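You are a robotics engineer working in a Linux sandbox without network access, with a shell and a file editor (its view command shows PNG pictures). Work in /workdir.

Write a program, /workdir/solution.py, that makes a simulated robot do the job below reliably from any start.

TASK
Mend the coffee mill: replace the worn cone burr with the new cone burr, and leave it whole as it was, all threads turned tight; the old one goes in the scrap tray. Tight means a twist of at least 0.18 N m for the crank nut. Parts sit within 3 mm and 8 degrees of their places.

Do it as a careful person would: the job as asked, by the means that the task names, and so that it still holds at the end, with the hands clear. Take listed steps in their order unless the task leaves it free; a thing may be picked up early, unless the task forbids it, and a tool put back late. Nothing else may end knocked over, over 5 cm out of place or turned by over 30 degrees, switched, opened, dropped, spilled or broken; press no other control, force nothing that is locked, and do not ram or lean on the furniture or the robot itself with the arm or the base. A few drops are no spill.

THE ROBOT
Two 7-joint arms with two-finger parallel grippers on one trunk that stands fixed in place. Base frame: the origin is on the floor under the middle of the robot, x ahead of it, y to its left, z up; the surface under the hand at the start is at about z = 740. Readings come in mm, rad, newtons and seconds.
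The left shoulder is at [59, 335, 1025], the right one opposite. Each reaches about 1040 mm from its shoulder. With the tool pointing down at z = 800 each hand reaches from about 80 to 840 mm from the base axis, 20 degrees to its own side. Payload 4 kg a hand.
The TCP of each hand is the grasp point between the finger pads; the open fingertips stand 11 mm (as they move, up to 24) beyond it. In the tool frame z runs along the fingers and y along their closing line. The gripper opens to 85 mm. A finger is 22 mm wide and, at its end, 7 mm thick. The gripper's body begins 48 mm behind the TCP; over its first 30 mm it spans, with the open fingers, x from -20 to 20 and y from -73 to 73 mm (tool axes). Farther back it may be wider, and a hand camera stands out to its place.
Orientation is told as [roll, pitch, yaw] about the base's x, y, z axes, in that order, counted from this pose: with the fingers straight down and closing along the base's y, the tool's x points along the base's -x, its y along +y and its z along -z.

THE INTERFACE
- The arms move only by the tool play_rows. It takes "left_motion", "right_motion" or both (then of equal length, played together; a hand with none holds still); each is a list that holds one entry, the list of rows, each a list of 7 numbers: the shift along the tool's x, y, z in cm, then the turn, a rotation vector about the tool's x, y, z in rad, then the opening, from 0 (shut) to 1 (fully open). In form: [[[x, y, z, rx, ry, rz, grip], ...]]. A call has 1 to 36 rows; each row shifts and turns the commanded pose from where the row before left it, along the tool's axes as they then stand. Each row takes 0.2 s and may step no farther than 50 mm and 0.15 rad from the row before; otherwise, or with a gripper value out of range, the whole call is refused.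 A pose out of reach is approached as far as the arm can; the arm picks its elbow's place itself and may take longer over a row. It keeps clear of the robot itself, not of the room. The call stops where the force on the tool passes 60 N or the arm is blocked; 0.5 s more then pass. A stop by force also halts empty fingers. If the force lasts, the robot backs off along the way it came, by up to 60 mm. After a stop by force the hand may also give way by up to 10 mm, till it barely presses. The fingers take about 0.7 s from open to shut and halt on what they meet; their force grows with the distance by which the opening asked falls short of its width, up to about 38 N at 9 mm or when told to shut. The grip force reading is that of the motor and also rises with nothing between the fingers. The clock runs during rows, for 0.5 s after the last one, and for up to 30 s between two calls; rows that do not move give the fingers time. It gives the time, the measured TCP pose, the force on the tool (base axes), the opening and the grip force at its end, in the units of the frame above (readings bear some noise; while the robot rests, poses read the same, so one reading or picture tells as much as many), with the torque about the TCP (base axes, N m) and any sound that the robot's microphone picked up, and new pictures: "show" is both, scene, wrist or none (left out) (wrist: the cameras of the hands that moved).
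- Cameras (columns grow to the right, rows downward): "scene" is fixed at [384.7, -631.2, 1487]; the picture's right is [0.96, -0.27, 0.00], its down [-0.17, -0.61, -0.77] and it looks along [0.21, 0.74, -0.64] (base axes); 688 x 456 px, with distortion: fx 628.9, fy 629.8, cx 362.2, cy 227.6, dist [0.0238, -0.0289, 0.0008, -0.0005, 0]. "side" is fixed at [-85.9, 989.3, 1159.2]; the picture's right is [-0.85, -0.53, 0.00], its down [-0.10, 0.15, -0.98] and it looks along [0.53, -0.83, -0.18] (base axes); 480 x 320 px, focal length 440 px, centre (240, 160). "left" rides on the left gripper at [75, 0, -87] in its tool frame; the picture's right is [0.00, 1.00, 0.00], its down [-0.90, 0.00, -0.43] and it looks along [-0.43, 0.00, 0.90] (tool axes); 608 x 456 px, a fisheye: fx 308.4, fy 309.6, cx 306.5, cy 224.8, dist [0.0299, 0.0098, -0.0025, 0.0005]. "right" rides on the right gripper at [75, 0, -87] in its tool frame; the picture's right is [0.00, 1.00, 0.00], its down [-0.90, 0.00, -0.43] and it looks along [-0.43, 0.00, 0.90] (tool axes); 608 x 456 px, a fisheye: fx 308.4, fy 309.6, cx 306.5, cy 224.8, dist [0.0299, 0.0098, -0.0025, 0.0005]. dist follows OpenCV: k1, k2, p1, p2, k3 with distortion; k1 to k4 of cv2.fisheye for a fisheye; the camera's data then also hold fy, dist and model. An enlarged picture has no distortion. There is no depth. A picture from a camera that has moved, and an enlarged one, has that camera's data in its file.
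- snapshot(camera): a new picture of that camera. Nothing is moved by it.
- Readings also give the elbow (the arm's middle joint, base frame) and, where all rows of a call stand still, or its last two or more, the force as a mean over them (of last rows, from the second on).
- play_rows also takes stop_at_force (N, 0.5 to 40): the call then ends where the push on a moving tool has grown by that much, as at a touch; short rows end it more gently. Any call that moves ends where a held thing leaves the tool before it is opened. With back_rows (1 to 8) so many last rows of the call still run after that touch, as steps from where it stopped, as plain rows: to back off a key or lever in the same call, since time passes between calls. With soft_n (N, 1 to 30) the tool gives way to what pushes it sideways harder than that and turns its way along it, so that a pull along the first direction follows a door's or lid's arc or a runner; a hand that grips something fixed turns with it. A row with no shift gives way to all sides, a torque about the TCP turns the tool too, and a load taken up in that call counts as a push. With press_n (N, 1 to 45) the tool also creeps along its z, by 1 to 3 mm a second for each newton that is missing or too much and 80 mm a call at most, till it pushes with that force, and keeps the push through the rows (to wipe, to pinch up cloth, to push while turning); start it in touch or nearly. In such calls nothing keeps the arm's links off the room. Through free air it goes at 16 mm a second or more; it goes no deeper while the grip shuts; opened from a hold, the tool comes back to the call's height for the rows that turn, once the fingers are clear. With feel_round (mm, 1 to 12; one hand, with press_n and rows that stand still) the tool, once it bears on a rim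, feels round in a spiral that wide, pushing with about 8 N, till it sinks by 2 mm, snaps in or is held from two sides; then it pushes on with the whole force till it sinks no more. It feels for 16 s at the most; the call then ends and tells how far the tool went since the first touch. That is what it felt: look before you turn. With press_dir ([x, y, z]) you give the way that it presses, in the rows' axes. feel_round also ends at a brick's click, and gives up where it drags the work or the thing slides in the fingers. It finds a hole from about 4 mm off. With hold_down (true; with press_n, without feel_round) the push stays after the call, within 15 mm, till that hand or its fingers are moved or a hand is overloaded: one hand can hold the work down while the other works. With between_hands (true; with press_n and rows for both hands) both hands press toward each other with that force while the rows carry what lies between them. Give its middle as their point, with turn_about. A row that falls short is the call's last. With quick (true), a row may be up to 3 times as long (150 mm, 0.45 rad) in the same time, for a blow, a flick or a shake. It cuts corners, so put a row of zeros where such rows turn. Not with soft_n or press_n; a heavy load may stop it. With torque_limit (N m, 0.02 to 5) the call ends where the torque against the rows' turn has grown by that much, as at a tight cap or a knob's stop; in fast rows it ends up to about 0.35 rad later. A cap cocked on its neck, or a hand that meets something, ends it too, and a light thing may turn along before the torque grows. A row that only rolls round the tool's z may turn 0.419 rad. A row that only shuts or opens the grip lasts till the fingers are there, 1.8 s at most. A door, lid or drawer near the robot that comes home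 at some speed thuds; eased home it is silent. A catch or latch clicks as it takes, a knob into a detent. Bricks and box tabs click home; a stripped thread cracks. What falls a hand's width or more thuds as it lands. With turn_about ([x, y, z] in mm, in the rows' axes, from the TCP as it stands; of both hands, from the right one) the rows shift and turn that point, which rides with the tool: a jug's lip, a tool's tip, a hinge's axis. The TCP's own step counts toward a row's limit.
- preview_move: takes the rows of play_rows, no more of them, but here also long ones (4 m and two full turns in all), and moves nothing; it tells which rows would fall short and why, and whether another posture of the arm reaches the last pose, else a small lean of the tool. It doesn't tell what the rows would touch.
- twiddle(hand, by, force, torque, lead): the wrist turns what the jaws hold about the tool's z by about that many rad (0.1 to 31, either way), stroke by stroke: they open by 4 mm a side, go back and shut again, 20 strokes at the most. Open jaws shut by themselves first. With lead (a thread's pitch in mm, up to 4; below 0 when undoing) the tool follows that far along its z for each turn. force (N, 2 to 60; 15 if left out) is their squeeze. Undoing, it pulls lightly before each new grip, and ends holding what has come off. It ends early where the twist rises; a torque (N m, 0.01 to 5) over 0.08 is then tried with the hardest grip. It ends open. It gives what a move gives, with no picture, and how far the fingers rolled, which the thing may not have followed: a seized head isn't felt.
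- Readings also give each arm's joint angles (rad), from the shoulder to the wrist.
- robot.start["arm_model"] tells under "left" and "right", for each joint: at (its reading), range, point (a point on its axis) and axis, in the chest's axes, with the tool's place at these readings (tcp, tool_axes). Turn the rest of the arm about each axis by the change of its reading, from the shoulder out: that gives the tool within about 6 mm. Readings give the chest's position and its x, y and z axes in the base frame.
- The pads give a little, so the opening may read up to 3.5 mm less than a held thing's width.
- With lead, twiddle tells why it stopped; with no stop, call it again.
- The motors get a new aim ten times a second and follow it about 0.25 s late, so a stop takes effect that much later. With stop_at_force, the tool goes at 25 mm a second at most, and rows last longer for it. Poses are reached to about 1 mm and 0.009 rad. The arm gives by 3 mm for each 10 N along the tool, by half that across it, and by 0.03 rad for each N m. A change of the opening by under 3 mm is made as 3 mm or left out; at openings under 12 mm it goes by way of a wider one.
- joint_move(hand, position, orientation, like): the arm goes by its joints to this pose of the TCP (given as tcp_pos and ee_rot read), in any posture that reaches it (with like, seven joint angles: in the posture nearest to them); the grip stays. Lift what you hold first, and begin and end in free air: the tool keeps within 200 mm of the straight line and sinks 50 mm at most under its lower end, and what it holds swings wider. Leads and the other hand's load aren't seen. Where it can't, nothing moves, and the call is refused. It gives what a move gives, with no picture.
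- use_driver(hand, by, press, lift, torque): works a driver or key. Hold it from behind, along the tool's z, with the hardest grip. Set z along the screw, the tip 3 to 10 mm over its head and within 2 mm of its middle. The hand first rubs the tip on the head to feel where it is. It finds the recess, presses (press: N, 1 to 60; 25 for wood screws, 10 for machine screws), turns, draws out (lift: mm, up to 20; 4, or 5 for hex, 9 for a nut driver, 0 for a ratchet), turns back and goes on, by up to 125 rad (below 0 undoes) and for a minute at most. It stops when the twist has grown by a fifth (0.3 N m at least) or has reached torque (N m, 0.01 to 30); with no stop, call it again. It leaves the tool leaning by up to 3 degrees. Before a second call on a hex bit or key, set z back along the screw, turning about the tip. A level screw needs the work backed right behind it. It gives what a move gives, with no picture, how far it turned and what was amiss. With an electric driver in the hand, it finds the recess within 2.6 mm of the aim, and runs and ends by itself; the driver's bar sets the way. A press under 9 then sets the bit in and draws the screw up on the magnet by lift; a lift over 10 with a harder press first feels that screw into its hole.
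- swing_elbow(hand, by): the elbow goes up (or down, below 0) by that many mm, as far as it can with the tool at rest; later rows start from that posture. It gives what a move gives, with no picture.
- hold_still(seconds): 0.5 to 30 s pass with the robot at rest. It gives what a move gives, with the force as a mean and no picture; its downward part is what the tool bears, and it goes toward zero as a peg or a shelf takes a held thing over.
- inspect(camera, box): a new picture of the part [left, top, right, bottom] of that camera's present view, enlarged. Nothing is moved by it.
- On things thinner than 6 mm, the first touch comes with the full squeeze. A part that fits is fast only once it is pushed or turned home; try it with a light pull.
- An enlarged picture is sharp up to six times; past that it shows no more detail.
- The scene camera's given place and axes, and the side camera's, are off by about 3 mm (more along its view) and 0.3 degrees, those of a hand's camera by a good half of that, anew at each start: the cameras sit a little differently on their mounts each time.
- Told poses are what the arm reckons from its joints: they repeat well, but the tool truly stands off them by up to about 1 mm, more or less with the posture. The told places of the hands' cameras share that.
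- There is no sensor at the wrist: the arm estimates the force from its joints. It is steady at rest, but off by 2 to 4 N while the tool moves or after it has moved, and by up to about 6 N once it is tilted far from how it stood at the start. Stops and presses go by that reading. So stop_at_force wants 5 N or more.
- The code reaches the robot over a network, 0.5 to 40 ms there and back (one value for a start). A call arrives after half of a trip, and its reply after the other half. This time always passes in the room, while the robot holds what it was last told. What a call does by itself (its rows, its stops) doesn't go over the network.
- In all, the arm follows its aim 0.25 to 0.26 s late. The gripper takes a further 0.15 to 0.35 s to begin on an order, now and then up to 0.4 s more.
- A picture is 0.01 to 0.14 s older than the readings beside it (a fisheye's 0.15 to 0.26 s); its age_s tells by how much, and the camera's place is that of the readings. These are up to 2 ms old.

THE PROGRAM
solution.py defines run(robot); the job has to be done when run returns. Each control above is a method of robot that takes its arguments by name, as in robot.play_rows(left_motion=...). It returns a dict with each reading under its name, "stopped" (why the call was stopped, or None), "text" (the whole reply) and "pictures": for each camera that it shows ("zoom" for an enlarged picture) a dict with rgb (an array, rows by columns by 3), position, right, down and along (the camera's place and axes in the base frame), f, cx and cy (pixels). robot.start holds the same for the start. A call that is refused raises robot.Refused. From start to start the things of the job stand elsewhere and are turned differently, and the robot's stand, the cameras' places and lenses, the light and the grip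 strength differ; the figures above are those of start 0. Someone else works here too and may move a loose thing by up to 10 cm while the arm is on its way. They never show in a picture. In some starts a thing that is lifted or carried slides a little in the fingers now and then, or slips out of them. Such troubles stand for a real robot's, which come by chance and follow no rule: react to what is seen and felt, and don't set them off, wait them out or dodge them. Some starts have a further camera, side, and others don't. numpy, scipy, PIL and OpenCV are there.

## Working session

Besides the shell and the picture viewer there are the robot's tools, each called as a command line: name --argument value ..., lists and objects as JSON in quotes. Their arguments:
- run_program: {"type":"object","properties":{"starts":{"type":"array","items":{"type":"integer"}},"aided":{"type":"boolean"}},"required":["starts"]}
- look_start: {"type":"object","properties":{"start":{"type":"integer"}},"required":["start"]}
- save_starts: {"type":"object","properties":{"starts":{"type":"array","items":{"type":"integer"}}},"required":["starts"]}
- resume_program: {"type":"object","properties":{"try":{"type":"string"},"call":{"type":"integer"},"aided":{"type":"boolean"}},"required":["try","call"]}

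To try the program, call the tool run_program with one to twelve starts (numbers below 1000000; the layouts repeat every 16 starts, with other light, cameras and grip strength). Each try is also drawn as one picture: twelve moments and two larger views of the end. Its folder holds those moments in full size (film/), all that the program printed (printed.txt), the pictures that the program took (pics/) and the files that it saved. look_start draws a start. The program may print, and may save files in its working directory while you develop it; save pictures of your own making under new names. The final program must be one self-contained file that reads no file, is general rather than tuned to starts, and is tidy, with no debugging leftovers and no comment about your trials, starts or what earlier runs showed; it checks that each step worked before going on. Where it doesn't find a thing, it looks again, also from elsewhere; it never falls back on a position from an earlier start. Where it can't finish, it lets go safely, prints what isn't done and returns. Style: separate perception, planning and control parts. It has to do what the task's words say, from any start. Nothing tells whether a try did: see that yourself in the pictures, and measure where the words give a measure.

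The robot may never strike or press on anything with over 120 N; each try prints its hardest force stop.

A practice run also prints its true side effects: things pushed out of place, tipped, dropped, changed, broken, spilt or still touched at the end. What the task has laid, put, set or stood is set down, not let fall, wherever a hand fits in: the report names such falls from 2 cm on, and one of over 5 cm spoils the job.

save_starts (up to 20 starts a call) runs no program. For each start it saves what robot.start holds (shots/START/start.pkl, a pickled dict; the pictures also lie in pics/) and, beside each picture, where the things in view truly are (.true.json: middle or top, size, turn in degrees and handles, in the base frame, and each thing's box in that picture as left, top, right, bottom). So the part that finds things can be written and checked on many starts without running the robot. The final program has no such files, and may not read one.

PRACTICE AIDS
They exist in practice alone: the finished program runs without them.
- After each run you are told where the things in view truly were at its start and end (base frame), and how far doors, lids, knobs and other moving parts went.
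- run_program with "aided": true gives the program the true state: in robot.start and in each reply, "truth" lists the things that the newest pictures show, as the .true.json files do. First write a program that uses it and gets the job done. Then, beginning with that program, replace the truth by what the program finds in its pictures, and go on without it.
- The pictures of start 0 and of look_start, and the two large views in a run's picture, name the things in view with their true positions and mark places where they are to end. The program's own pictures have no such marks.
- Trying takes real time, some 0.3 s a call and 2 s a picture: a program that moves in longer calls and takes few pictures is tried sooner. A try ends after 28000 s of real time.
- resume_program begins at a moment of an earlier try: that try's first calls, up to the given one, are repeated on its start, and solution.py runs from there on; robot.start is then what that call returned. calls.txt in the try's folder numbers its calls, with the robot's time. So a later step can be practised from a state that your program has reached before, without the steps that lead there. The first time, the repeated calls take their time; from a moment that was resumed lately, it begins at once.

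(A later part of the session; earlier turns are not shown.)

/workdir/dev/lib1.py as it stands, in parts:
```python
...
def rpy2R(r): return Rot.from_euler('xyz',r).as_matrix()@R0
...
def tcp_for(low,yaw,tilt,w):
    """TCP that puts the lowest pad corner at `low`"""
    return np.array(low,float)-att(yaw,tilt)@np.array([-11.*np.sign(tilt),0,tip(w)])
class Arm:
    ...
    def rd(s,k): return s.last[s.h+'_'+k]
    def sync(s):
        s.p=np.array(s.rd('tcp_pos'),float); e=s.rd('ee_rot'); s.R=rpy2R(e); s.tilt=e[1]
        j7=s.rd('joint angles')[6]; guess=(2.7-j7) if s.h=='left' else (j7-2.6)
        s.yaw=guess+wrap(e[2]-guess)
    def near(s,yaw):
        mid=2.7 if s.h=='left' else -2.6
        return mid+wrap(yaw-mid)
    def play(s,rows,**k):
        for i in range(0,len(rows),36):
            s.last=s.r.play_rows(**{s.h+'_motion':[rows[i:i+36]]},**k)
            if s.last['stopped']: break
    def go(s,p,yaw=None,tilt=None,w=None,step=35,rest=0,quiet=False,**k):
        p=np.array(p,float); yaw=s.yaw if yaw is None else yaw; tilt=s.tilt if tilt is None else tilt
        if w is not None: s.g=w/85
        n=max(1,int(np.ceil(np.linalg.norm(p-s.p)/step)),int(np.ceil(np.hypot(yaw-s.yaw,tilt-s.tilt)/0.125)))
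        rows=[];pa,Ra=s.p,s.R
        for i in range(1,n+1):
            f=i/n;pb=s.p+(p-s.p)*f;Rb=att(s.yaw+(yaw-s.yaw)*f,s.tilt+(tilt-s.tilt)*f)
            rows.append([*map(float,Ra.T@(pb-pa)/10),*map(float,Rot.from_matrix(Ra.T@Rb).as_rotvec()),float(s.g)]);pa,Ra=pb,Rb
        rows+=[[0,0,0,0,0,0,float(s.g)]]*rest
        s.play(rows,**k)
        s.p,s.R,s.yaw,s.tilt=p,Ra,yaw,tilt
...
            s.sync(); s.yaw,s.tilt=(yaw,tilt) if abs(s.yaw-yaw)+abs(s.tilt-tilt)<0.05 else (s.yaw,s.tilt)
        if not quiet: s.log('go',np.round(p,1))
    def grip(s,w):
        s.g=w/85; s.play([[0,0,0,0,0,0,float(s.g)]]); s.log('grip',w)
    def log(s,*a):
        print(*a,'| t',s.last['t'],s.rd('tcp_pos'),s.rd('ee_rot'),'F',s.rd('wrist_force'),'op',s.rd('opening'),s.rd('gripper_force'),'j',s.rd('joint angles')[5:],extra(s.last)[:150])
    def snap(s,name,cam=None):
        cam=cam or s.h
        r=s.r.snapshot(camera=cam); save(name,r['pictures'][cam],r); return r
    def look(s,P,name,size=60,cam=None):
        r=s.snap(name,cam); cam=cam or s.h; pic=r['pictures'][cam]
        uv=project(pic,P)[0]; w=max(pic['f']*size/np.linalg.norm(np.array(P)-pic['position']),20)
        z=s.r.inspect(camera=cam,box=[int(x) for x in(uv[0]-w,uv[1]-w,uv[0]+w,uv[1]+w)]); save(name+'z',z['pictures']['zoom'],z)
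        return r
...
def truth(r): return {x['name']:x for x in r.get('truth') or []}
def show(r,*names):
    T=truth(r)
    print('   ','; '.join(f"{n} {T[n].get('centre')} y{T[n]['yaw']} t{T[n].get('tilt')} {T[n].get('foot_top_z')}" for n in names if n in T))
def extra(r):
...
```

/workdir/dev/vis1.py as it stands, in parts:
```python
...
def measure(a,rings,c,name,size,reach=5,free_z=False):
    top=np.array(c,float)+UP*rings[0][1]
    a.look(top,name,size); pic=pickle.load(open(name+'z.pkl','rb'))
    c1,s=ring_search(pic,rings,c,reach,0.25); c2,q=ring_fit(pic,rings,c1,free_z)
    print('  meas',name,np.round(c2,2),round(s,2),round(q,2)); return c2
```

```bash
cd /workdir; python3 - <<'E'
s=open('dev/lib1.py').read()
s=s.replace("""        if not quiet: s.log('go',np.round(p,1))
""","""        else:
            e=np.array(s.rd('tcp_pos'))-p
            if np.linalg.norm(e)>3: print('SHORT',e); s.sync()
            else:
                s.p=p+0.6*e; s.R=Rot.from_rotvec(0.6*Rot.from_matrix(rpy2R(s.rd('ee_rot'))@Ra.T).as_rotvec()).as_matrix()@Ra
        if not quiet: s.log('go',np.round(p,1))
    def settle(s,p,tol=0.35):
        for k in range(5):
            s.go(p,step=3,rest=1,quiet=True); e=np.array(s.rd('tcp_pos'))-p
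            if np.linalg.norm(e[:2])<tol: break
            s.go(p+UP*2,quiet=True)
        print('  settle',k,np.round(e,2))
""")
open('dev/lib1.py','w').write(s)
E
cat > dev/e8.py <<'E'
NUT=[(12.8,15)]
def run(robot):
    a=Arm(robot,'left'); m=np.array([678,29.]); yaw=a.near(np.pi-0.45); S=np.array([675.95,29.84,904])
    def at(xy,z,w,yaw,tilt=LEAN): return tcp_for([xy[0],xy[1],z],yaw,tilt,w)
    for name,rings,xy,hg,w,seat,y,size in [('mill crank',CRANK,[400,-20],2,22,884,a.near(np.radians(108)),25)]:
        n=name[5:]; a.grip(0)
        a.go(at(xy,930+hg,w,y),y,LEAN); a.go(at(S,912+hg,w,y),rest=3)
        C=measure(a,rings,[*S[:2],912],n+'1',size,free_z=True); off=C-np.array(a.rd('tcp_pos')); show(a.snap('x'),name)
        a.settle(S-off+UP*3); a.look(S,'crank_h',20)
        a.go([*(S-off)[:2],seat-4-off[2]],step=4,stop_at_force=7); print('foot',np.round(np.array(a.rd('tcp_pos'))+off-[*S[:2],seat],2)); show(a.snap('x'),name)
        a.grip(w+16); a.go(at(S,930,w,y),rest=3); show(a.snap('x'),name,'coffee mill')
        measure(a,rings,[*S[:2],seat],n+'2',size,free_z=True)
        a.go(at(S,960,w,y))
    xy=[400,100]
    a.go([400,100,950],yaw,0,w=42)
    a.go([400,100,820],rest=3); a.look([400,100,750],'nut1',25)
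    a.go([400,100,765.5],step=8,stop_at_force=8); a.grip(0); a.look([400,100,750],'nut2',25)
    a.go([400,100,950]); a.go([678,29,940],rest=3); a.look([678,29,920],'nut3',25); show(a.snap('x'),'crank nut')
    a.settle(np.array([678,29,933.]))
    a.go([678,29,915],step=2,stop_at_force=6); show(a.snap('x'),'crank nut'); a.look([678,29,905],'nut4',40,'scene')
    for k in range(3):
        a.last=robot.twiddle(hand='left',by=31 if k else 3.1,force=15,lead=1.25,torque=0.25); a.sync(); a.log('tw'); print(extra(a.last))
        show(a.snap('x'),'crank nut','mill crank','coffee mill','mill hopper')
E
cat dev/lib1.py dev/vis1.py dev/e8.py > solution.py
```

```text
(no output)
```

resume_program --try "runs/010_start0" --call 248 --aided true

```text
start 0: the program ran to its end; ended at 676 s after 49 calls; force stops 0; side effects: none; picture: runs/011_start0/film.png
truly, at the start (base frame, mm): coffee mill middle [678.0, 29.0, 822.0], turned -72.0 degrees; cone burr middle [634.0, -106.0, 760.0], turned 164.0 degrees; ring burr middle [678.0, 29.0, 820.0], turned -72.0 degrees; mill hopper middle [678.0, 29.0, 855.0], turned -72.0 degrees; mill crank middle [691.0, -11.0, 903.0], turned -72.0 degrees; crank nut middle [678.0, 29.0, 903.0], turned -72.0 degrees; worn cone burr middle [678.0, 29.0, 826.0], turned -72.0 degrees; scrap tray top [516.0, 54.0, 744.0], turned -90.0 degrees; valve needle middle [611.0, 231.0, 798.0], turned -90.0 degrees; tower shelf middle [421.0, 324.0, 760.0], turned -90.0 degrees; upper post middle [611.0, 278.0, 811.0], turned -90.0 degrees; piston seal middle [531.0, -221.0, 744.0], turned -90.0 degrees; dome nut middle [341.0, 284.0, 749.0], turned -90.0 degrees; tower shelf middle [511.0, 324.0, 760.0], turned -90.0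 degrees; upper post middle [611.0, 324.0, 811.0], turned -90.0 degrees; shelf rest middle [466.0, 324.0, 747.0], turned -90.0 degrees
truly, at the end (base frame, mm): coffee mill middle [678.0, 28.0, 822.0], turned -72.0 degrees; cone burr middle [678.0, 28.0, 826.0], turned 133.0 degrees; ring burr middle [677.0, 28.0, 820.0], turned -72.0 degrees; mill hopper middle [678.0, 28.0, 855.0], turned -71.0 degrees; mill crank middle [689.0, -13.0, 901.0], turned -75.0 degrees; crank nut middle [678.0, 28.0, 905.0], turned 102.0 degrees; worn cone burr middle [518.0, 54.0, 764.0], turned -72.0 degrees; scrap tray top [516.0, 54.0, 744.0], turned -90.0 degrees; scrap tray middle [516.0, 54.0, 750.0], turned -90.0 degrees; valve needle middle [611.0, 231.0, 798.0], turned -90.0 degrees; mill leaflet middle [892.0, -66.0, 873.0], turned -90.0 degrees; upper post middle [611.0, 278.0, 811.0], turned -90.0 degrees; piston middle [716.0, -221.0, 804.0], turned -90.0 degrees; spacer ring middle [621.0, -221.0, 744.0], turned -90.0 degrees; peg board middle [611.0, 324.0, 757.0], turned -90.0 degrees; upper post middle [611.0, 324.0, 811.0], turned -90.0 degrees
87
go [674.1  35.4 985.5] | t 516.3 [674.8, 36.4, 985.3] [-0.005, 0.658, 1.888] F [0.8, -0.6, 0.4] op 38.1 0.0 j [0.873, 1.218] 
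go [400. 100. 950.] | t 518.6 [399.7, 99.1, 951.5] [0.0, 0.005, 2.691] F [1.3, -0.4, 1.5] op 41.9 0.1 j [1.03, -0.106] 
go [400. 100. 820.] | t 520.5 [399.6, 100.5, 820.5] [0.002, -0.007, 2.688] F [0.4, 0.4, 0.8] op 41.9 0.0 j [0.653, -0.051] 
go [400.  100.  765.5] | t 523.6 [399.3, 100.0, 765.7] [0.0, 0.0, 2.699] F [0.9, 0.2, -0.6] op 41.9 0.0 j [0.489, -0.047] 
grip 0 | t 524.9 [399.2, 100.0, 765.7] [0.0, 0.0, 2.697] F [0.9, 0.1, -0.5] op 25.6 38.3 j [0.487, -0.047] 
go [400. 100. 950.] | t 527.2 [399.9, 99.7, 950.1] [0.0, 0.0, 2.69] F [0.9, -0.5, -1.5] op 25.6 38.1 j [1.031, -0.098] 
go [678.  29. 940.] | t 530.2 [677.7, 28.8, 939.9] [0.0, 0.0, 2.688] F [0.5, 0.4, -1.0] op 25.6 38.4 j [1.674, 0.023] 
    crank nut [679.0, 28.0, 924.0] y15.0 t0 [915.0, 934.0]
  settle 1 [-0.1 -0.3 -0.5]
go [678.  29. 915.] | t 535.6 [678.2, 28.2, 926.8] [0.0, 0.002, 2.69] F [0.1, -0.4, 1.5] op 25.3 37.9 j [1.628, 0.024] stopped in row 7 (left hand): the force on the tool changed by as much as was asked; the commanded pose now lies on the row's line, as far along as th
    crank nut [678.0, 28.0, 911.0] y22.0 t0 [901.0, 920.0]
tw | t 553.5 [678.2, 28.1, 926.5] [-0.002, 0.002, 1.677] F [0.4, 0.7, -0.9] op 38.4 0.2 j [1.627, 1.004] fingers rolled: 3.107 / strokes: 3
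fingers rolled: 3.107 / strokes: 3
    crank nut [678.0, 28.0, 910.0] y-156.0 t0 [901.0, 920.0]; mill crank [691.0, -13.0, 898.0] y-72.0 t9 [871.0, 925.0]; coffee mill [678.0, 28.0, 822.0] y-72.0 t0 [740.0, 904.0]; mill hopper [678.0, 28.0, 855.0] y-71.0 t0 [826.0, 884.0]
tw | t 616.5 [678.1, 28.6, 924.1] [-0.007, 0.003, -0.065] F [0.3, 0.3, 0.1] op 38.4 0.1 j [1.63, 2.688] fingers rolled: 14.312 / strokes: 6
fingers rolled: 14.312 / strokes: 6
    crank nut [678.0, 28.0, 907.0] y103.0 t0 [898.0, 917.0]; mill crank [691.0, -13.0, 898.0] y-72.0 t9 [871.0, 925.0]; coffee mill [678.0, 28.0, 822.0] y-72.0 t0 [740.0, 904.0]; mill hopper [678.0, 28.0, 855.0] y-71.0 t0 [826.0, 884.0]
tw | t 676.2 [678.2, 28.3, 921.2] [0.003, 0.005, -0.067] F [1.7, -0.5, -3.1] op 38.4 0.0 j [1.639, 2.691] fingers rolled: 12.566 / strokes: 5
fingers rolled: 12.566 / strokes: 5
    crank nut [678.0, 28.0, 905.0] y102.0 t0 [895.0, 914.0]; mill crank [689.0, -13.0, 901.0] y-75.0 t4 [877.0, 924.0]; coffee mill [678.0, 28.0, 822.0] y-72.0 t0 [740.0, 904.0]; mill hopper [678.0, 28.0, 855.0] y-71.0 t0 [826.0, 884.0]
```

```bash
cd /workdir; head -14 runs/011_start0/printed.txt | cut -c1-160 | tail -10; tail -2 runs/011_start0/calls.txt; cat > dev/e9.py <<'E'
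def run(robot):
    a=Arm(robot,'left')
    for k in range(3):
        a.last=robot.twiddle(hand='left',by=[2,10,3][k],force=15,lead=1.25,torque=0.25); a.sync(); a.log('tw'); print(extra(a.last),a.rd('wrist_torque'))
        show(a.snap('x'),'crank nut','mill crank','coffee mill','mill hopper')
    a.grip(0); print(a.rd('wrist_torque'))
    for k in range(8):
        a.go(a.p,a.yaw-0.02,rest=2,quiet=True); print(a.rd('ee_rot'),a.rd('wrist_torque'),a.last.get('left_mean torque'));show(a.snap('x'),'crank nut','mill crank','coffee mill')
E
cat dev/lib1.py dev/vis1.py dev/e9.py > solution.py
```

```text
    mill crank [689.0, -11.0, 931.0] y-71.0 t0 [911.0, 950.0]
  settle 3 [-0.02  0.23 -0.21]
SHORT [0.98428184 0.23440516 4.39494829]
go [674.6  34.9 906.4] | t 510.9 [675.6, 35.1, 910.8] [-0.007, 0.662, 1.885] F [1.9, 0.5, 5.6] op 22.1 37.6 j [0.709, 1.326] 
foot [0.98 0.23 0.39]
    mill crank [691.0, -11.0, 903.0] y-71.0 t1 [883.0, 922.0]
grip 38 | t 513.5 [675.6, 35.0, 910.7] [-0.007, 0.66, 1.885] F [0.5, -0.6, 1.5] op 38.1 0.0 j [0.709, 1.325] 
SHORT [-0.72891018 -0.34473814 -4.33438029]
go [674.1  35.4 955.5] | t 515.0 [673.4, 35.1, 951.2] [0.007, 0.662, 1.885] F [2.1, -1.1, 1.6] op 38.1 0.1 j [0.81, 1.272] 
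    mill crank [691.0, -13.0, 898.0] y-72.0 t9 [871.0, 925.0]; coffee mill [678.0, 29.0, 822.0] y-72.0 t0 [740.0, 904.0]
296 676.2 s twiddle
297 676.2 s snapshot
```

resume_program --try "runs/011_start0" --call 296 --aided true

```text
start 0: the program ran to its end; ended at 761 s after 23 calls; force stops 0; side effects: cm nut is still touched; picture: runs/012_start0/film.png
truly, at the start (base frame, mm): coffee mill middle [678.0, 29.0, 822.0], turned -72.0 degrees; cone burr middle [634.0, -106.0, 760.0], turned 164.0 degrees; ring burr middle [678.0, 29.0, 820.0], turned -72.0 degrees; mill hopper middle [678.0, 29.0, 855.0], turned -72.0 degrees; mill crank middle [691.0, -11.0, 903.0], turned -72.0 degrees; crank nut middle [678.0, 29.0, 903.0], turned -72.0 degrees; worn cone burr middle [678.0, 29.0, 826.0], turned -72.0 degrees; scrap tray top [516.0, 54.0, 744.0], turned -90.0 degrees; valve needle middle [611.0, 231.0, 798.0], turned -90.0 degrees; tower shelf middle [421.0, 324.0, 760.0], turned -90.0 degrees; upper post middle [611.0, 278.0, 811.0], turned -90.0 degrees; piston seal middle [531.0, -221.0, 744.0], turned -90.0 degrees; dome nut middle [341.0, 284.0, 749.0], turned -90.0 degrees; tower shelf middle [511.0, 324.0, 760.0], turned -90.0 degrees; upper post middle [611.0, 324.0, 811.0], turned -90.0 degrees; shelf rest middle [466.0, 324.0, 747.0], turned -90.0 degrees
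truly, at the end (base frame, mm): coffee mill middle [678.0, 28.0, 822.0], turned -72.0 degrees; cone burr middle [678.0, 28.0, 826.0], turned 133.0 degrees; ring burr middle [677.0, 28.0, 820.0], turned -72.0 degrees; mill hopper middle [678.0, 28.0, 855.0], turned -71.0 degrees; mill crank middle [688.0, -12.0, 903.0], turned -77.0 degrees; crank nut middle [678.0, 28.0, 903.0], turned -5.0 degrees; worn cone burr middle [518.0, 54.0, 764.0], turned -72.0 degrees; scrap tray top [516.0, 54.0, 744.0], turned -90.0 degrees; scrap tray middle [516.0, 54.0, 750.0], turned -90.0 degrees; valve needle middle [611.0, 231.0, 798.0], turned -90.0 degrees; mill leaflet middle [892.0, -66.0, 873.0], turned -90.0 degrees; upper post middle [611.0, 278.0, 811.0], turned -90.0 degrees; piston middle [716.0, -221.0, 804.0], turned -90.0 degrees; spacer ring middle [621.0, -221.0, 744.0], turned -90.0 degrees; peg board middle [611.0, 324.0, 757.0], turned -90.0 degrees; upper post middle [611.0, 324.0, 811.0], turned -90.0 degrees
0, 28.0, 855.0] y-71.0 t0 [826.0, 884.0]
tw | t 750.0 [678.2, 28.1, 920.6] [0.005, -0.01, 1.316] F [1.3, -1.2, -0.1] op 38.4 0.0 j [1.635, 1.337] fingers rolled: 0.017 / strokes: 2 / stopped: the twist at the wrist rose to the torque asked for
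fingers rolled: 0.017 / strokes: 2 / stopped: the twist at the wrist rose to the torque asked for [0.0, 0.22, -0.08]
    crank nut [678.0, 28.0, 903.0] y0.0 t0 [894.0, 913.0]; mill crank [688.0, -12.0, 903.0] y-76.0 t0 [884.0, 922.0]; coffee mill [678.0, 28.0, 822.0] y-72.0 t0 [740.0, 904.0]; mill hopper [678.0, 28.0, 855.0] y-71.0 t0 [826.0, 884.0]
grip 0 | t 751.2 [678.2, 28.1, 920.6] [0.005, -0.01, 1.316] F [1.1, -1.2, 0.2] op 25.3 38.0 j [1.635, 1.337] 
[0.1, 0.27, -0.1]
[0.005, -0.011, 1.306] [0.04, 0.13, 0.12] None
    crank nut [678.0, 28.0, 903.0] y0.0 t0 [894.0, 913.0]; mill crank [688.0, -12.0, 903.0] y-76.0 t0 [884.0, 922.0]; coffee mill [678.0, 28.0, 822.0] y-72.0 t0 [740.0, 904.0]
[0.0, -0.011, 1.279] [-0.01, 0.2, 0.23] None
    crank nut [678.0, 28.0, 903.0] y-1.0 t0 [894.0, 913.0]; mill crank [688.0, -12.0, 903.0] y-76.0 t0 [884.0, 922.0]; coffee mill [678.0, 28.0, 822.0] y-72.0 t0 [740.0, 904.0]
[0.0, -0.01, 1.26] [0.05, 0.28, 0.17] None
    crank nut [678.0, 28.0, 903.0] y-1.0 t0 [894.0, 913.0]; mill crank [688.0, -12.0, 903.0] y-76.0 t0 [884.0, 922.0]; coffee mill [678.0, 28.0, 822.0] y-72.0 t0 [740.0, 904.0]
[0.0, -0.01, 1.239] [0.04, 0.34, 0.23] None
    crank nut [678.0, 28.0, 903.0] y-2.0 t0 [894.0, 913.0]; mill crank [688.0, -12.0, 903.0] y-76.0 t0 [884.0, 922.0]; coffee mill [678.0, 28.0, 822.0] y-72.0 t0 [740.0, 904.0]
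[0.0, -0.01, 1.218] [0.02, 0.11, 0.35] None
    crank nut [678.0, 28.0, 903.0] y-3.0 t0 [894.0, 913.0]; mill crank [688.0, -12.0, 903.0] y-77.0 t0 [884.0, 922.0]; coffee mill [678.0, 28.0, 822.0] y-72.0 t0 [740.0, 904.0]
[0.0, -0.011, 1.192] [-0.15, -0.09, 0.28] None
    crank nut [678.0, 28.0, 903.0] y-4.0 t0 [894.0, 913.0]; mill crank [688.0, -12.0, 903.0] y-77.0 t0 [884.0, 922.0]; coffee mill [678.0, 28.0, 822.0] y-72.0 t0 [740.0, 904.0]
[0.0, -0.01, 1.175] [-0.06, 0.19, 0.32] None
    crank nut [678.0, 28.0, 903.0] y-5.0 t0 [894.0, 913.0]; mill crank [688.0, -12.0, 903.0] y-77.0 t0 [884.0, 922.0]; coffee mill [678.0, 28.0, 822.0] y-72.0 t0 [740.0, 904.0]
[0.0, -0.011, 1.157] [-0.07, 0.08, 0.34] None
    crank nut [678.0, 28.0, 903.0] y-5.0 t0 [894.0, 913.0]; mill crank [688.0, -12.0, 903.0] y-77.0 t0 [884.0, 922.0]; coffee mill [678.0, 28.0, 822.0] y-72.0 t0 [740.0, 904.0]
```

```bash
cd /workdir; head -6 runs/012_start0/printed.txt | cut -c1-260; ls runs/012_start0
```

```text
tw | t 698.0 [679.2, 28.4, 921.3] [0.007, 0.003, 0.04] F [0.4, -1.7, 0.9] op 38.4 0.0 j [1.644, 2.59] fingers rolled: 2.007 / strokes: 2
fingers rolled: 2.007 / strokes: 2 [-0.03, 0.11, 0.03]
    crank nut [678.0, 28.0, 905.0] y-13.0 t0 [895.0, 914.0]; mill crank [689.0, -13.0, 901.0] y-76.0 t3 [879.0, 923.0]; coffee mill [678.0, 28.0, 822.0] y-72.0 t0 [740.0, 904.0]; mill hopper [678.0, 28.0, 855.0] y-71.0 t0 [826.0, 884.0]
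tw | t 737.8 [678.3, 28.1, 920.5] [0.009, -0.009, 1.374] F [1.6, -0.2, -1.6] op 38.4 0.1 j [1.648, 1.283] fingers rolled: 5.777 / strokes: 4 / stopped: the twist at the wrist rose to the torque asked for
fingers rolled: 5.777 / strokes: 4 / stopped: the twist at the wrist rose to the torque asked for [-0.03, 0.25, -0.07]
    crank nut [678.0, 28.0, 903.0] y4.0 t0 [894.0, 913.0]; mill crank [688.0, -12.0, 903.0] y-76.0 t0 [884.0, 922.0]; coffee mill [678.0, 28.0, 822.0] y-72.0 t0 [740.0, 904.0]; mill hopper [678.0, 28.0, 855.0] y-71.0 t0 [826.0, 884.0]
calls.txt
film
film.png
pics
printed.txt
solution.py
x.pkl
x.png
```

View /workdir/runs/012_start0/film.png

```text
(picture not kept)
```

```bash
cd /workdir; tail -2 runs/012_start0/calls.txt; cat > dev/e10.py <<'E'
def run(robot):
    a=Arm(robot,'left'); p=a.p.copy(); y=a.yaw; R=a.R
    for k in range(22):
        a.play([[0,0,0,0,0,0.04,0]]+[[0,0,0,0,0,0,0]]*2); T=truth(a.snap('x'))
        print(a.rd('ee_rot')[2],a.rd('wrist_torque')[2],[T[n]['yaw'] for n in('crank nut','mill crank','mill hopper','coffee mill')],T['crank nut']['centre'],extra(a.last))
E
cat dev/lib1.py dev/vis1.py dev/e10.py > solution.py
```

```text
318 761.4 s play_rows
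319 761.4 s snapshot
```

resume_program --try "runs/012_start0" --call 318 --aided true

```text
start 0: the program ran to its end; ended at 789 s after 44 calls; force stops 0; side effects: cm nut is still touched; picture: runs/013_start0/film.png
truly, at the start (base frame, mm): coffee mill middle [678.0, 29.0, 822.0], turned -72.0 degrees; cone burr middle [634.0, -106.0, 760.0], turned 164.0 degrees; ring burr middle [678.0, 29.0, 820.0], turned -72.0 degrees; mill hopper middle [678.0, 29.0, 855.0], turned -72.0 degrees; mill crank middle [691.0, -11.0, 903.0], turned -72.0 degrees; crank nut middle [678.0, 29.0, 903.0], turned -72.0 degrees; worn cone burr middle [678.0, 29.0, 826.0], turned -72.0 degrees; scrap tray top [516.0, 54.0, 744.0], turned -90.0 degrees; valve needle middle [611.0, 231.0, 798.0], turned -90.0 degrees; tower shelf middle [421.0, 324.0, 760.0], turned -90.0 degrees; upper post middle [611.0, 278.0, 811.0], turned -90.0 degrees; piston seal middle [531.0, -221.0, 744.0], turned -90.0 degrees; dome nut middle [341.0, 284.0, 749.0], turned -90.0 degrees; tower shelf middle [511.0, 324.0, 760.0], turned -90.0 degrees; upper post middle [611.0, 324.0, 811.0], turned -90.0 degrees; shelf rest middle [466.0, 324.0, 747.0], turned -90.0 degrees
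truly, at the end (base frame, mm): coffee mill middle [678.0, 28.0, 822.0], turned -72.0 degrees; cone burr middle [678.0, 28.0, 826.0], turned 133.0 degrees; ring burr middle [677.0, 28.0, 820.0], turned -72.0 degrees; mill hopper middle [678.0, 28.0, 855.0], turned -72.0 degrees; mill crank middle [686.0, -12.0, 903.0], turned -79.0 degrees; crank nut middle [678.0, 28.0, 903.0], turned -11.0 degrees; worn cone burr middle [518.0, 54.0, 764.0], turned -72.0 degrees; scrap tray top [516.0, 54.0, 744.0], turned -90.0 degrees; scrap tray middle [516.0, 54.0, 750.0], turned -90.0 degrees; valve needle middle [611.0, 231.0, 798.0], turned -90.0 degrees; mill leaflet middle [892.0, -66.0, 873.0], turned -90.0 degrees; upper post middle [611.0, 278.0, 811.0], turned -90.0 degrees; piston middle [716.0, -221.0, 804.0], turned -90.0 degrees; spacer ring middle [621.0, -221.0, 744.0], turned -90.0 degrees; peg board middle [611.0, 324.0, 757.0], turned -90.0 degrees; upper post middle [611.0, 324.0, 811.0], turned -90.0 degrees
1.121 0.32 [-6.0, -77.0, -71.0, -72.0] [678.0, 28.0, 903.0] 
1.077 0.24 [-7.0, -77.0, -72.0, -72.0] [678.0, 28.0, 903.0] 
1.04 0.29 [-7.0, -78.0, -72.0, -72.0] [678.0, 28.0, 903.0] 
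0.993 0.31 [-8.0, -78.0, -72.0, -72.0] [678.0, 28.0, 903.0] 
0.952 0.17 [-8.0, -78.0, -72.0, -72.0] [678.0, 28.0, 903.0] 
0.918 0.21 [-8.0, -78.0, -72.0, -72.0] [678.0, 28.0, 903.0] 
0.873 0.11 [-8.0, -78.0, -72.0, -72.0] [678.0, 28.0, 903.0] 
0.836 0.03 [-8.0, -78.0, -72.0, -72.0] [678.0, 28.0, 903.0] 
0.794 0.04 [-8.0, -78.0, -72.0, -72.0] [678.0, 28.0, 903.0] 
0.752 -0.02 [-8.0, -78.0, -72.0, -72.0] [678.0, 28.0, 903.0] 
0.712 -0.09 [-8.0, -78.0, -72.0, -72.0] [678.0, 28.0, 903.0] 
0.67 0.05 [-8.0, -78.0, -72.0, -72.0] [678.0, 28.0, 903.0] 
0.637 0.21 [-9.0, -78.0, -72.0, -72.0] [678.0, 28.0, 903.0] 
0.598 0.27 [-9.0, -78.0, -72.0, -72.0] [678.0, 28.0, 903.0] 
0.562 0.32 [-9.0, -78.0, -72.0, -72.0] [678.0, 28.0, 903.0] 
0.522 0.43 [-10.0, -79.0, -72.0, -72.0] [678.0, 28.0, 903.0] 
0.477 0.38 [-10.0, -79.0, -72.0, -72.0] [678.0, 28.0, 903.0] 
0.438 0.22 [-10.0, -79.0, -72.0, -72.0] [678.0, 28.0, 903.0] 
0.398 0.26 [-11.0, -79.0, -72.0, -72.0] [678.0, 28.0, 903.0] 
0.354 0.23 [-11.0, -79.0, -72.0, -72.0] [678.0, 28.0, 903.0] 
0.319 0.27 [-11.0, -79.0, -72.0, -72.0] [678.0, 28.0, 903.0] 
0.274 0.09 [-11.0, -79.0, -72.0, -72.0] [678.0, 28.0, 903.0]
```

```bash
cd /workdir; ls; ls dev runs shots | head -100; cat dev/lib1.py
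```

```text
dev
pics
runs
shots
solution.py
start0
dev:
e1.py
e10.py
e2.py
e3.py
e4.py
e5.py
e6.py
e7.py
e8.py
e9.py
geo.py
lib0.py
lib1.py
m1.png
m2.png
m3.png
mont.py
overview.py
reach.py
scene0.png
scene1.png
scene2.png
scene3.png
vis1.py

runs:
002_start0
003_start0
004_start0
005_start0
006_start0
007_start0
008_start0
009_start0
010_start0
011_start0
012_start0
013_start0

shots:
0
1
10
11
12
13
14
15
2
3
4
5
6
7
8
9
import numpy as np, cv2, pickle
from scipy.spatial.transform import Rotation as Rot
from PIL import Image
R0=np.diag([-1.,1,-1]); UP=np.array([0,0,1.]); LEAN=0.66
def rpy2R(r): return Rot.from_euler('xyz',r).as_matrix()@R0
def att(yaw,tilt): return Rot.from_euler('yz',[tilt,yaw]).as_matrix()@R0
def wrap(a): return (a+np.pi)%(2*np.pi)-np.pi
def tip(w): return 11+57.15*(np.sqrt(1-((w/2-4.6)/57.15)**2)-0.749)-1.2
def tcp_for(low,yaw,tilt,w):
    """TCP that puts the lowest pad corner at `low`"""
    return np.array(low,float)-att(yaw,tilt)@np.array([-11.*np.sign(tilt),0,tip(w)])
class Arm:
    def __init__(s,robot,h):
        s.r=robot; s.h=h; s.last=robot.start; s.g=min(1,robot.start[h+'_opening']/85); s.sync()
        if robot.start[h+'_gripper_force']>10: s.g=0
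    def rd(s,k): return s.last[s.h+'_'+k]
    def sync(s):
        s.p=np.array(s.rd('tcp_pos'),float); e=s.rd('ee_rot'); s.R=rpy2R(e); s.tilt=e[1]
        j7=s.rd('joint angles')[6]; guess=(2.7-j7) if s.h=='left' else (j7-2.6)
        s.yaw=guess+wrap(e[2]-guess)
    def near(s,yaw):
        mid=2.7 if s.h=='left' else -2.6
        return mid+wrap(yaw-mid)
    def play(s,rows,**k):
        for i in range(0,len(rows),36):
            s.last=s.r.play_rows(**{s.h+'_motion':[rows[i:i+36]]},**k)
            if s.last['stopped']: break
    def go(s,p,yaw=None,tilt=None,w=None,step=35,rest=0,quiet=False,**k):
        p=np.array(p,float); yaw=s.yaw if yaw is None else yaw; tilt=s.tilt if tilt is None else tilt
        if w is not None: s.g=w/85
        n=max(1,int(np.ceil(np.linalg.norm(p-s.p)/step)),int(np.ceil(np.hypot(yaw-s.yaw,tilt-s.tilt)/0.125)))
        rows=[];pa,Ra=s.p,s.R
        for i in range(1,n+1):
            f=i/n;pb=s.p+(p-s.p)*f;Rb=att(s.yaw+(yaw-s.yaw)*f,s.tilt+(tilt-s.tilt)*f)
            rows.append([*map(float,Ra.T@(pb-pa)/10),*map(float,Rot.from_matrix(Ra.T@Rb).as_rotvec()),float(s.g)]);pa,Ra=pb,Rb
        rows+=[[0,0,0,0,0,0,float(s.g)]]*rest
        s.play(rows,**k)
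        s.p,s.R,s.yaw,s.tilt=p,Ra,yaw,tilt
        if s.last['stopped'] or k.get('press_n') or k.get('soft_n') or 0:
            s.sync(); s.yaw,s.tilt=(yaw,tilt) if abs(s.yaw-yaw)+abs(s.tilt-tilt)<0.05 else (s.yaw,s.tilt)
        else:
            e=np.array(s.rd('tcp_pos'))-p
            if np.linalg.norm(e)>3: print('SHORT',e); s.sync()
            else:
                s.p=p+0.6*e; s.R=Rot.from_rotvec(0.6*Rot.from_matrix(rpy2R(s.rd('ee_rot'))@Ra.T).as_rotvec()).as_matrix()@Ra
        if not quiet: s.log('go',np.round(p,1))
    def settle(s,p,tol=0.35):
        for k in range(5):
            s.go(p,step=3,rest=1,quiet=True); e=np.array(s.rd('tcp_pos'))-p
            if np.linalg.norm(e[:2])<tol: break
            s.go(p+UP*2,quiet=True)
        print('  settle',k,np.round(e,2))
    def grip(s,w):
        s.g=w/85; s.play([[0,0,0,0,0,0,float(s.g)]]); s.log('grip',w)
    def log(s,*a):
        print(*a,'| t',s.last['t'],s.rd('tcp_pos'),s.rd('ee_rot'),'F',s.rd('wrist_force'),'op',s.rd('opening'),s.rd('gripper_force'),'j',s.rd('joint angles')[5:],extra(s.last)[:150])
    def snap(s,name,cam=None):
        cam=cam or s.h
        r=s.r.snapshot(camera=cam); save(name,r['pictures'][cam],r); return r
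    def look(s,P,name,size=60,cam=None):
        r=s.snap(name,cam); cam=cam or s.h; pic=r['pictures'][cam]
        uv=project(pic,P)[0]; w=max(pic['f']*size/np.linalg.norm(np.array(P)-pic['position']),20)
        z=s.r.inspect(camera=cam,box=[int(x) for x in(uv[0]-w,uv[1]-w,uv[0]+w,uv[1]+w)]); save(name+'z',z['pictures']['zoom'],z)
        return r
def save(name,pic,r=None):
    Image.fromarray(pic['rgb']).save(name+'.png'); pickle.dump(dict(pic,truth=r.get('truth') if r else None),open(name+'.pkl','wb'))
def project(pic,P):
    P=np.atleast_2d(np.asarray(P,float))-np.asarray(pic['position'])
    x,y,z=P@np.asarray(pic['right']),P@np.asarray(pic['down']),P@np.asarray(pic['along'])
    f=pic['f'];fy=pic.get('fy',f);m=pic.get('model');k=pic.get('dist')
    if m=='fisheye':
        r=np.hypot(x,y);th=np.arctan2(r,z);td=th*(1+k[0]*th**2+k[1]*th**4+k[2]*th**6+k[3]*th**8)
        sc=td/np.maximum(r,1e-9);u,v=x*sc,y*sc
    else:
        u,v=x/z,y/z
        if m=='radial':
            r2=u*u+v*v;g=1+k[0]*r2+k[1]*r2**2+k[4]*r2**3
            u,v=u*g+2*k[2]*u*v+k[3]*(r2+2*u*u),v*g+k[2]*(r2+2*v*v)+2*k[3]*u*v
    return np.stack([f*u+pic['cx'],fy*v+pic['cy']],-1)
def truth(r): return {x['name']:x for x in r.get('truth') or []}
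def show(r,*names):
    T=truth(r)
    print('   ','; '.join(f"{n} {T[n].get('centre')} y{T[n]['yaw']} t{T[n].get('tilt')} {T[n].get('foot_top_z')}" for n in names if n in T))
def extra(r):
    return ' / '.join(l for l in r['text'].split('\n') if not l.startswith(('left_','right_','chest','t:')) and 'joints allow' not in l)
```

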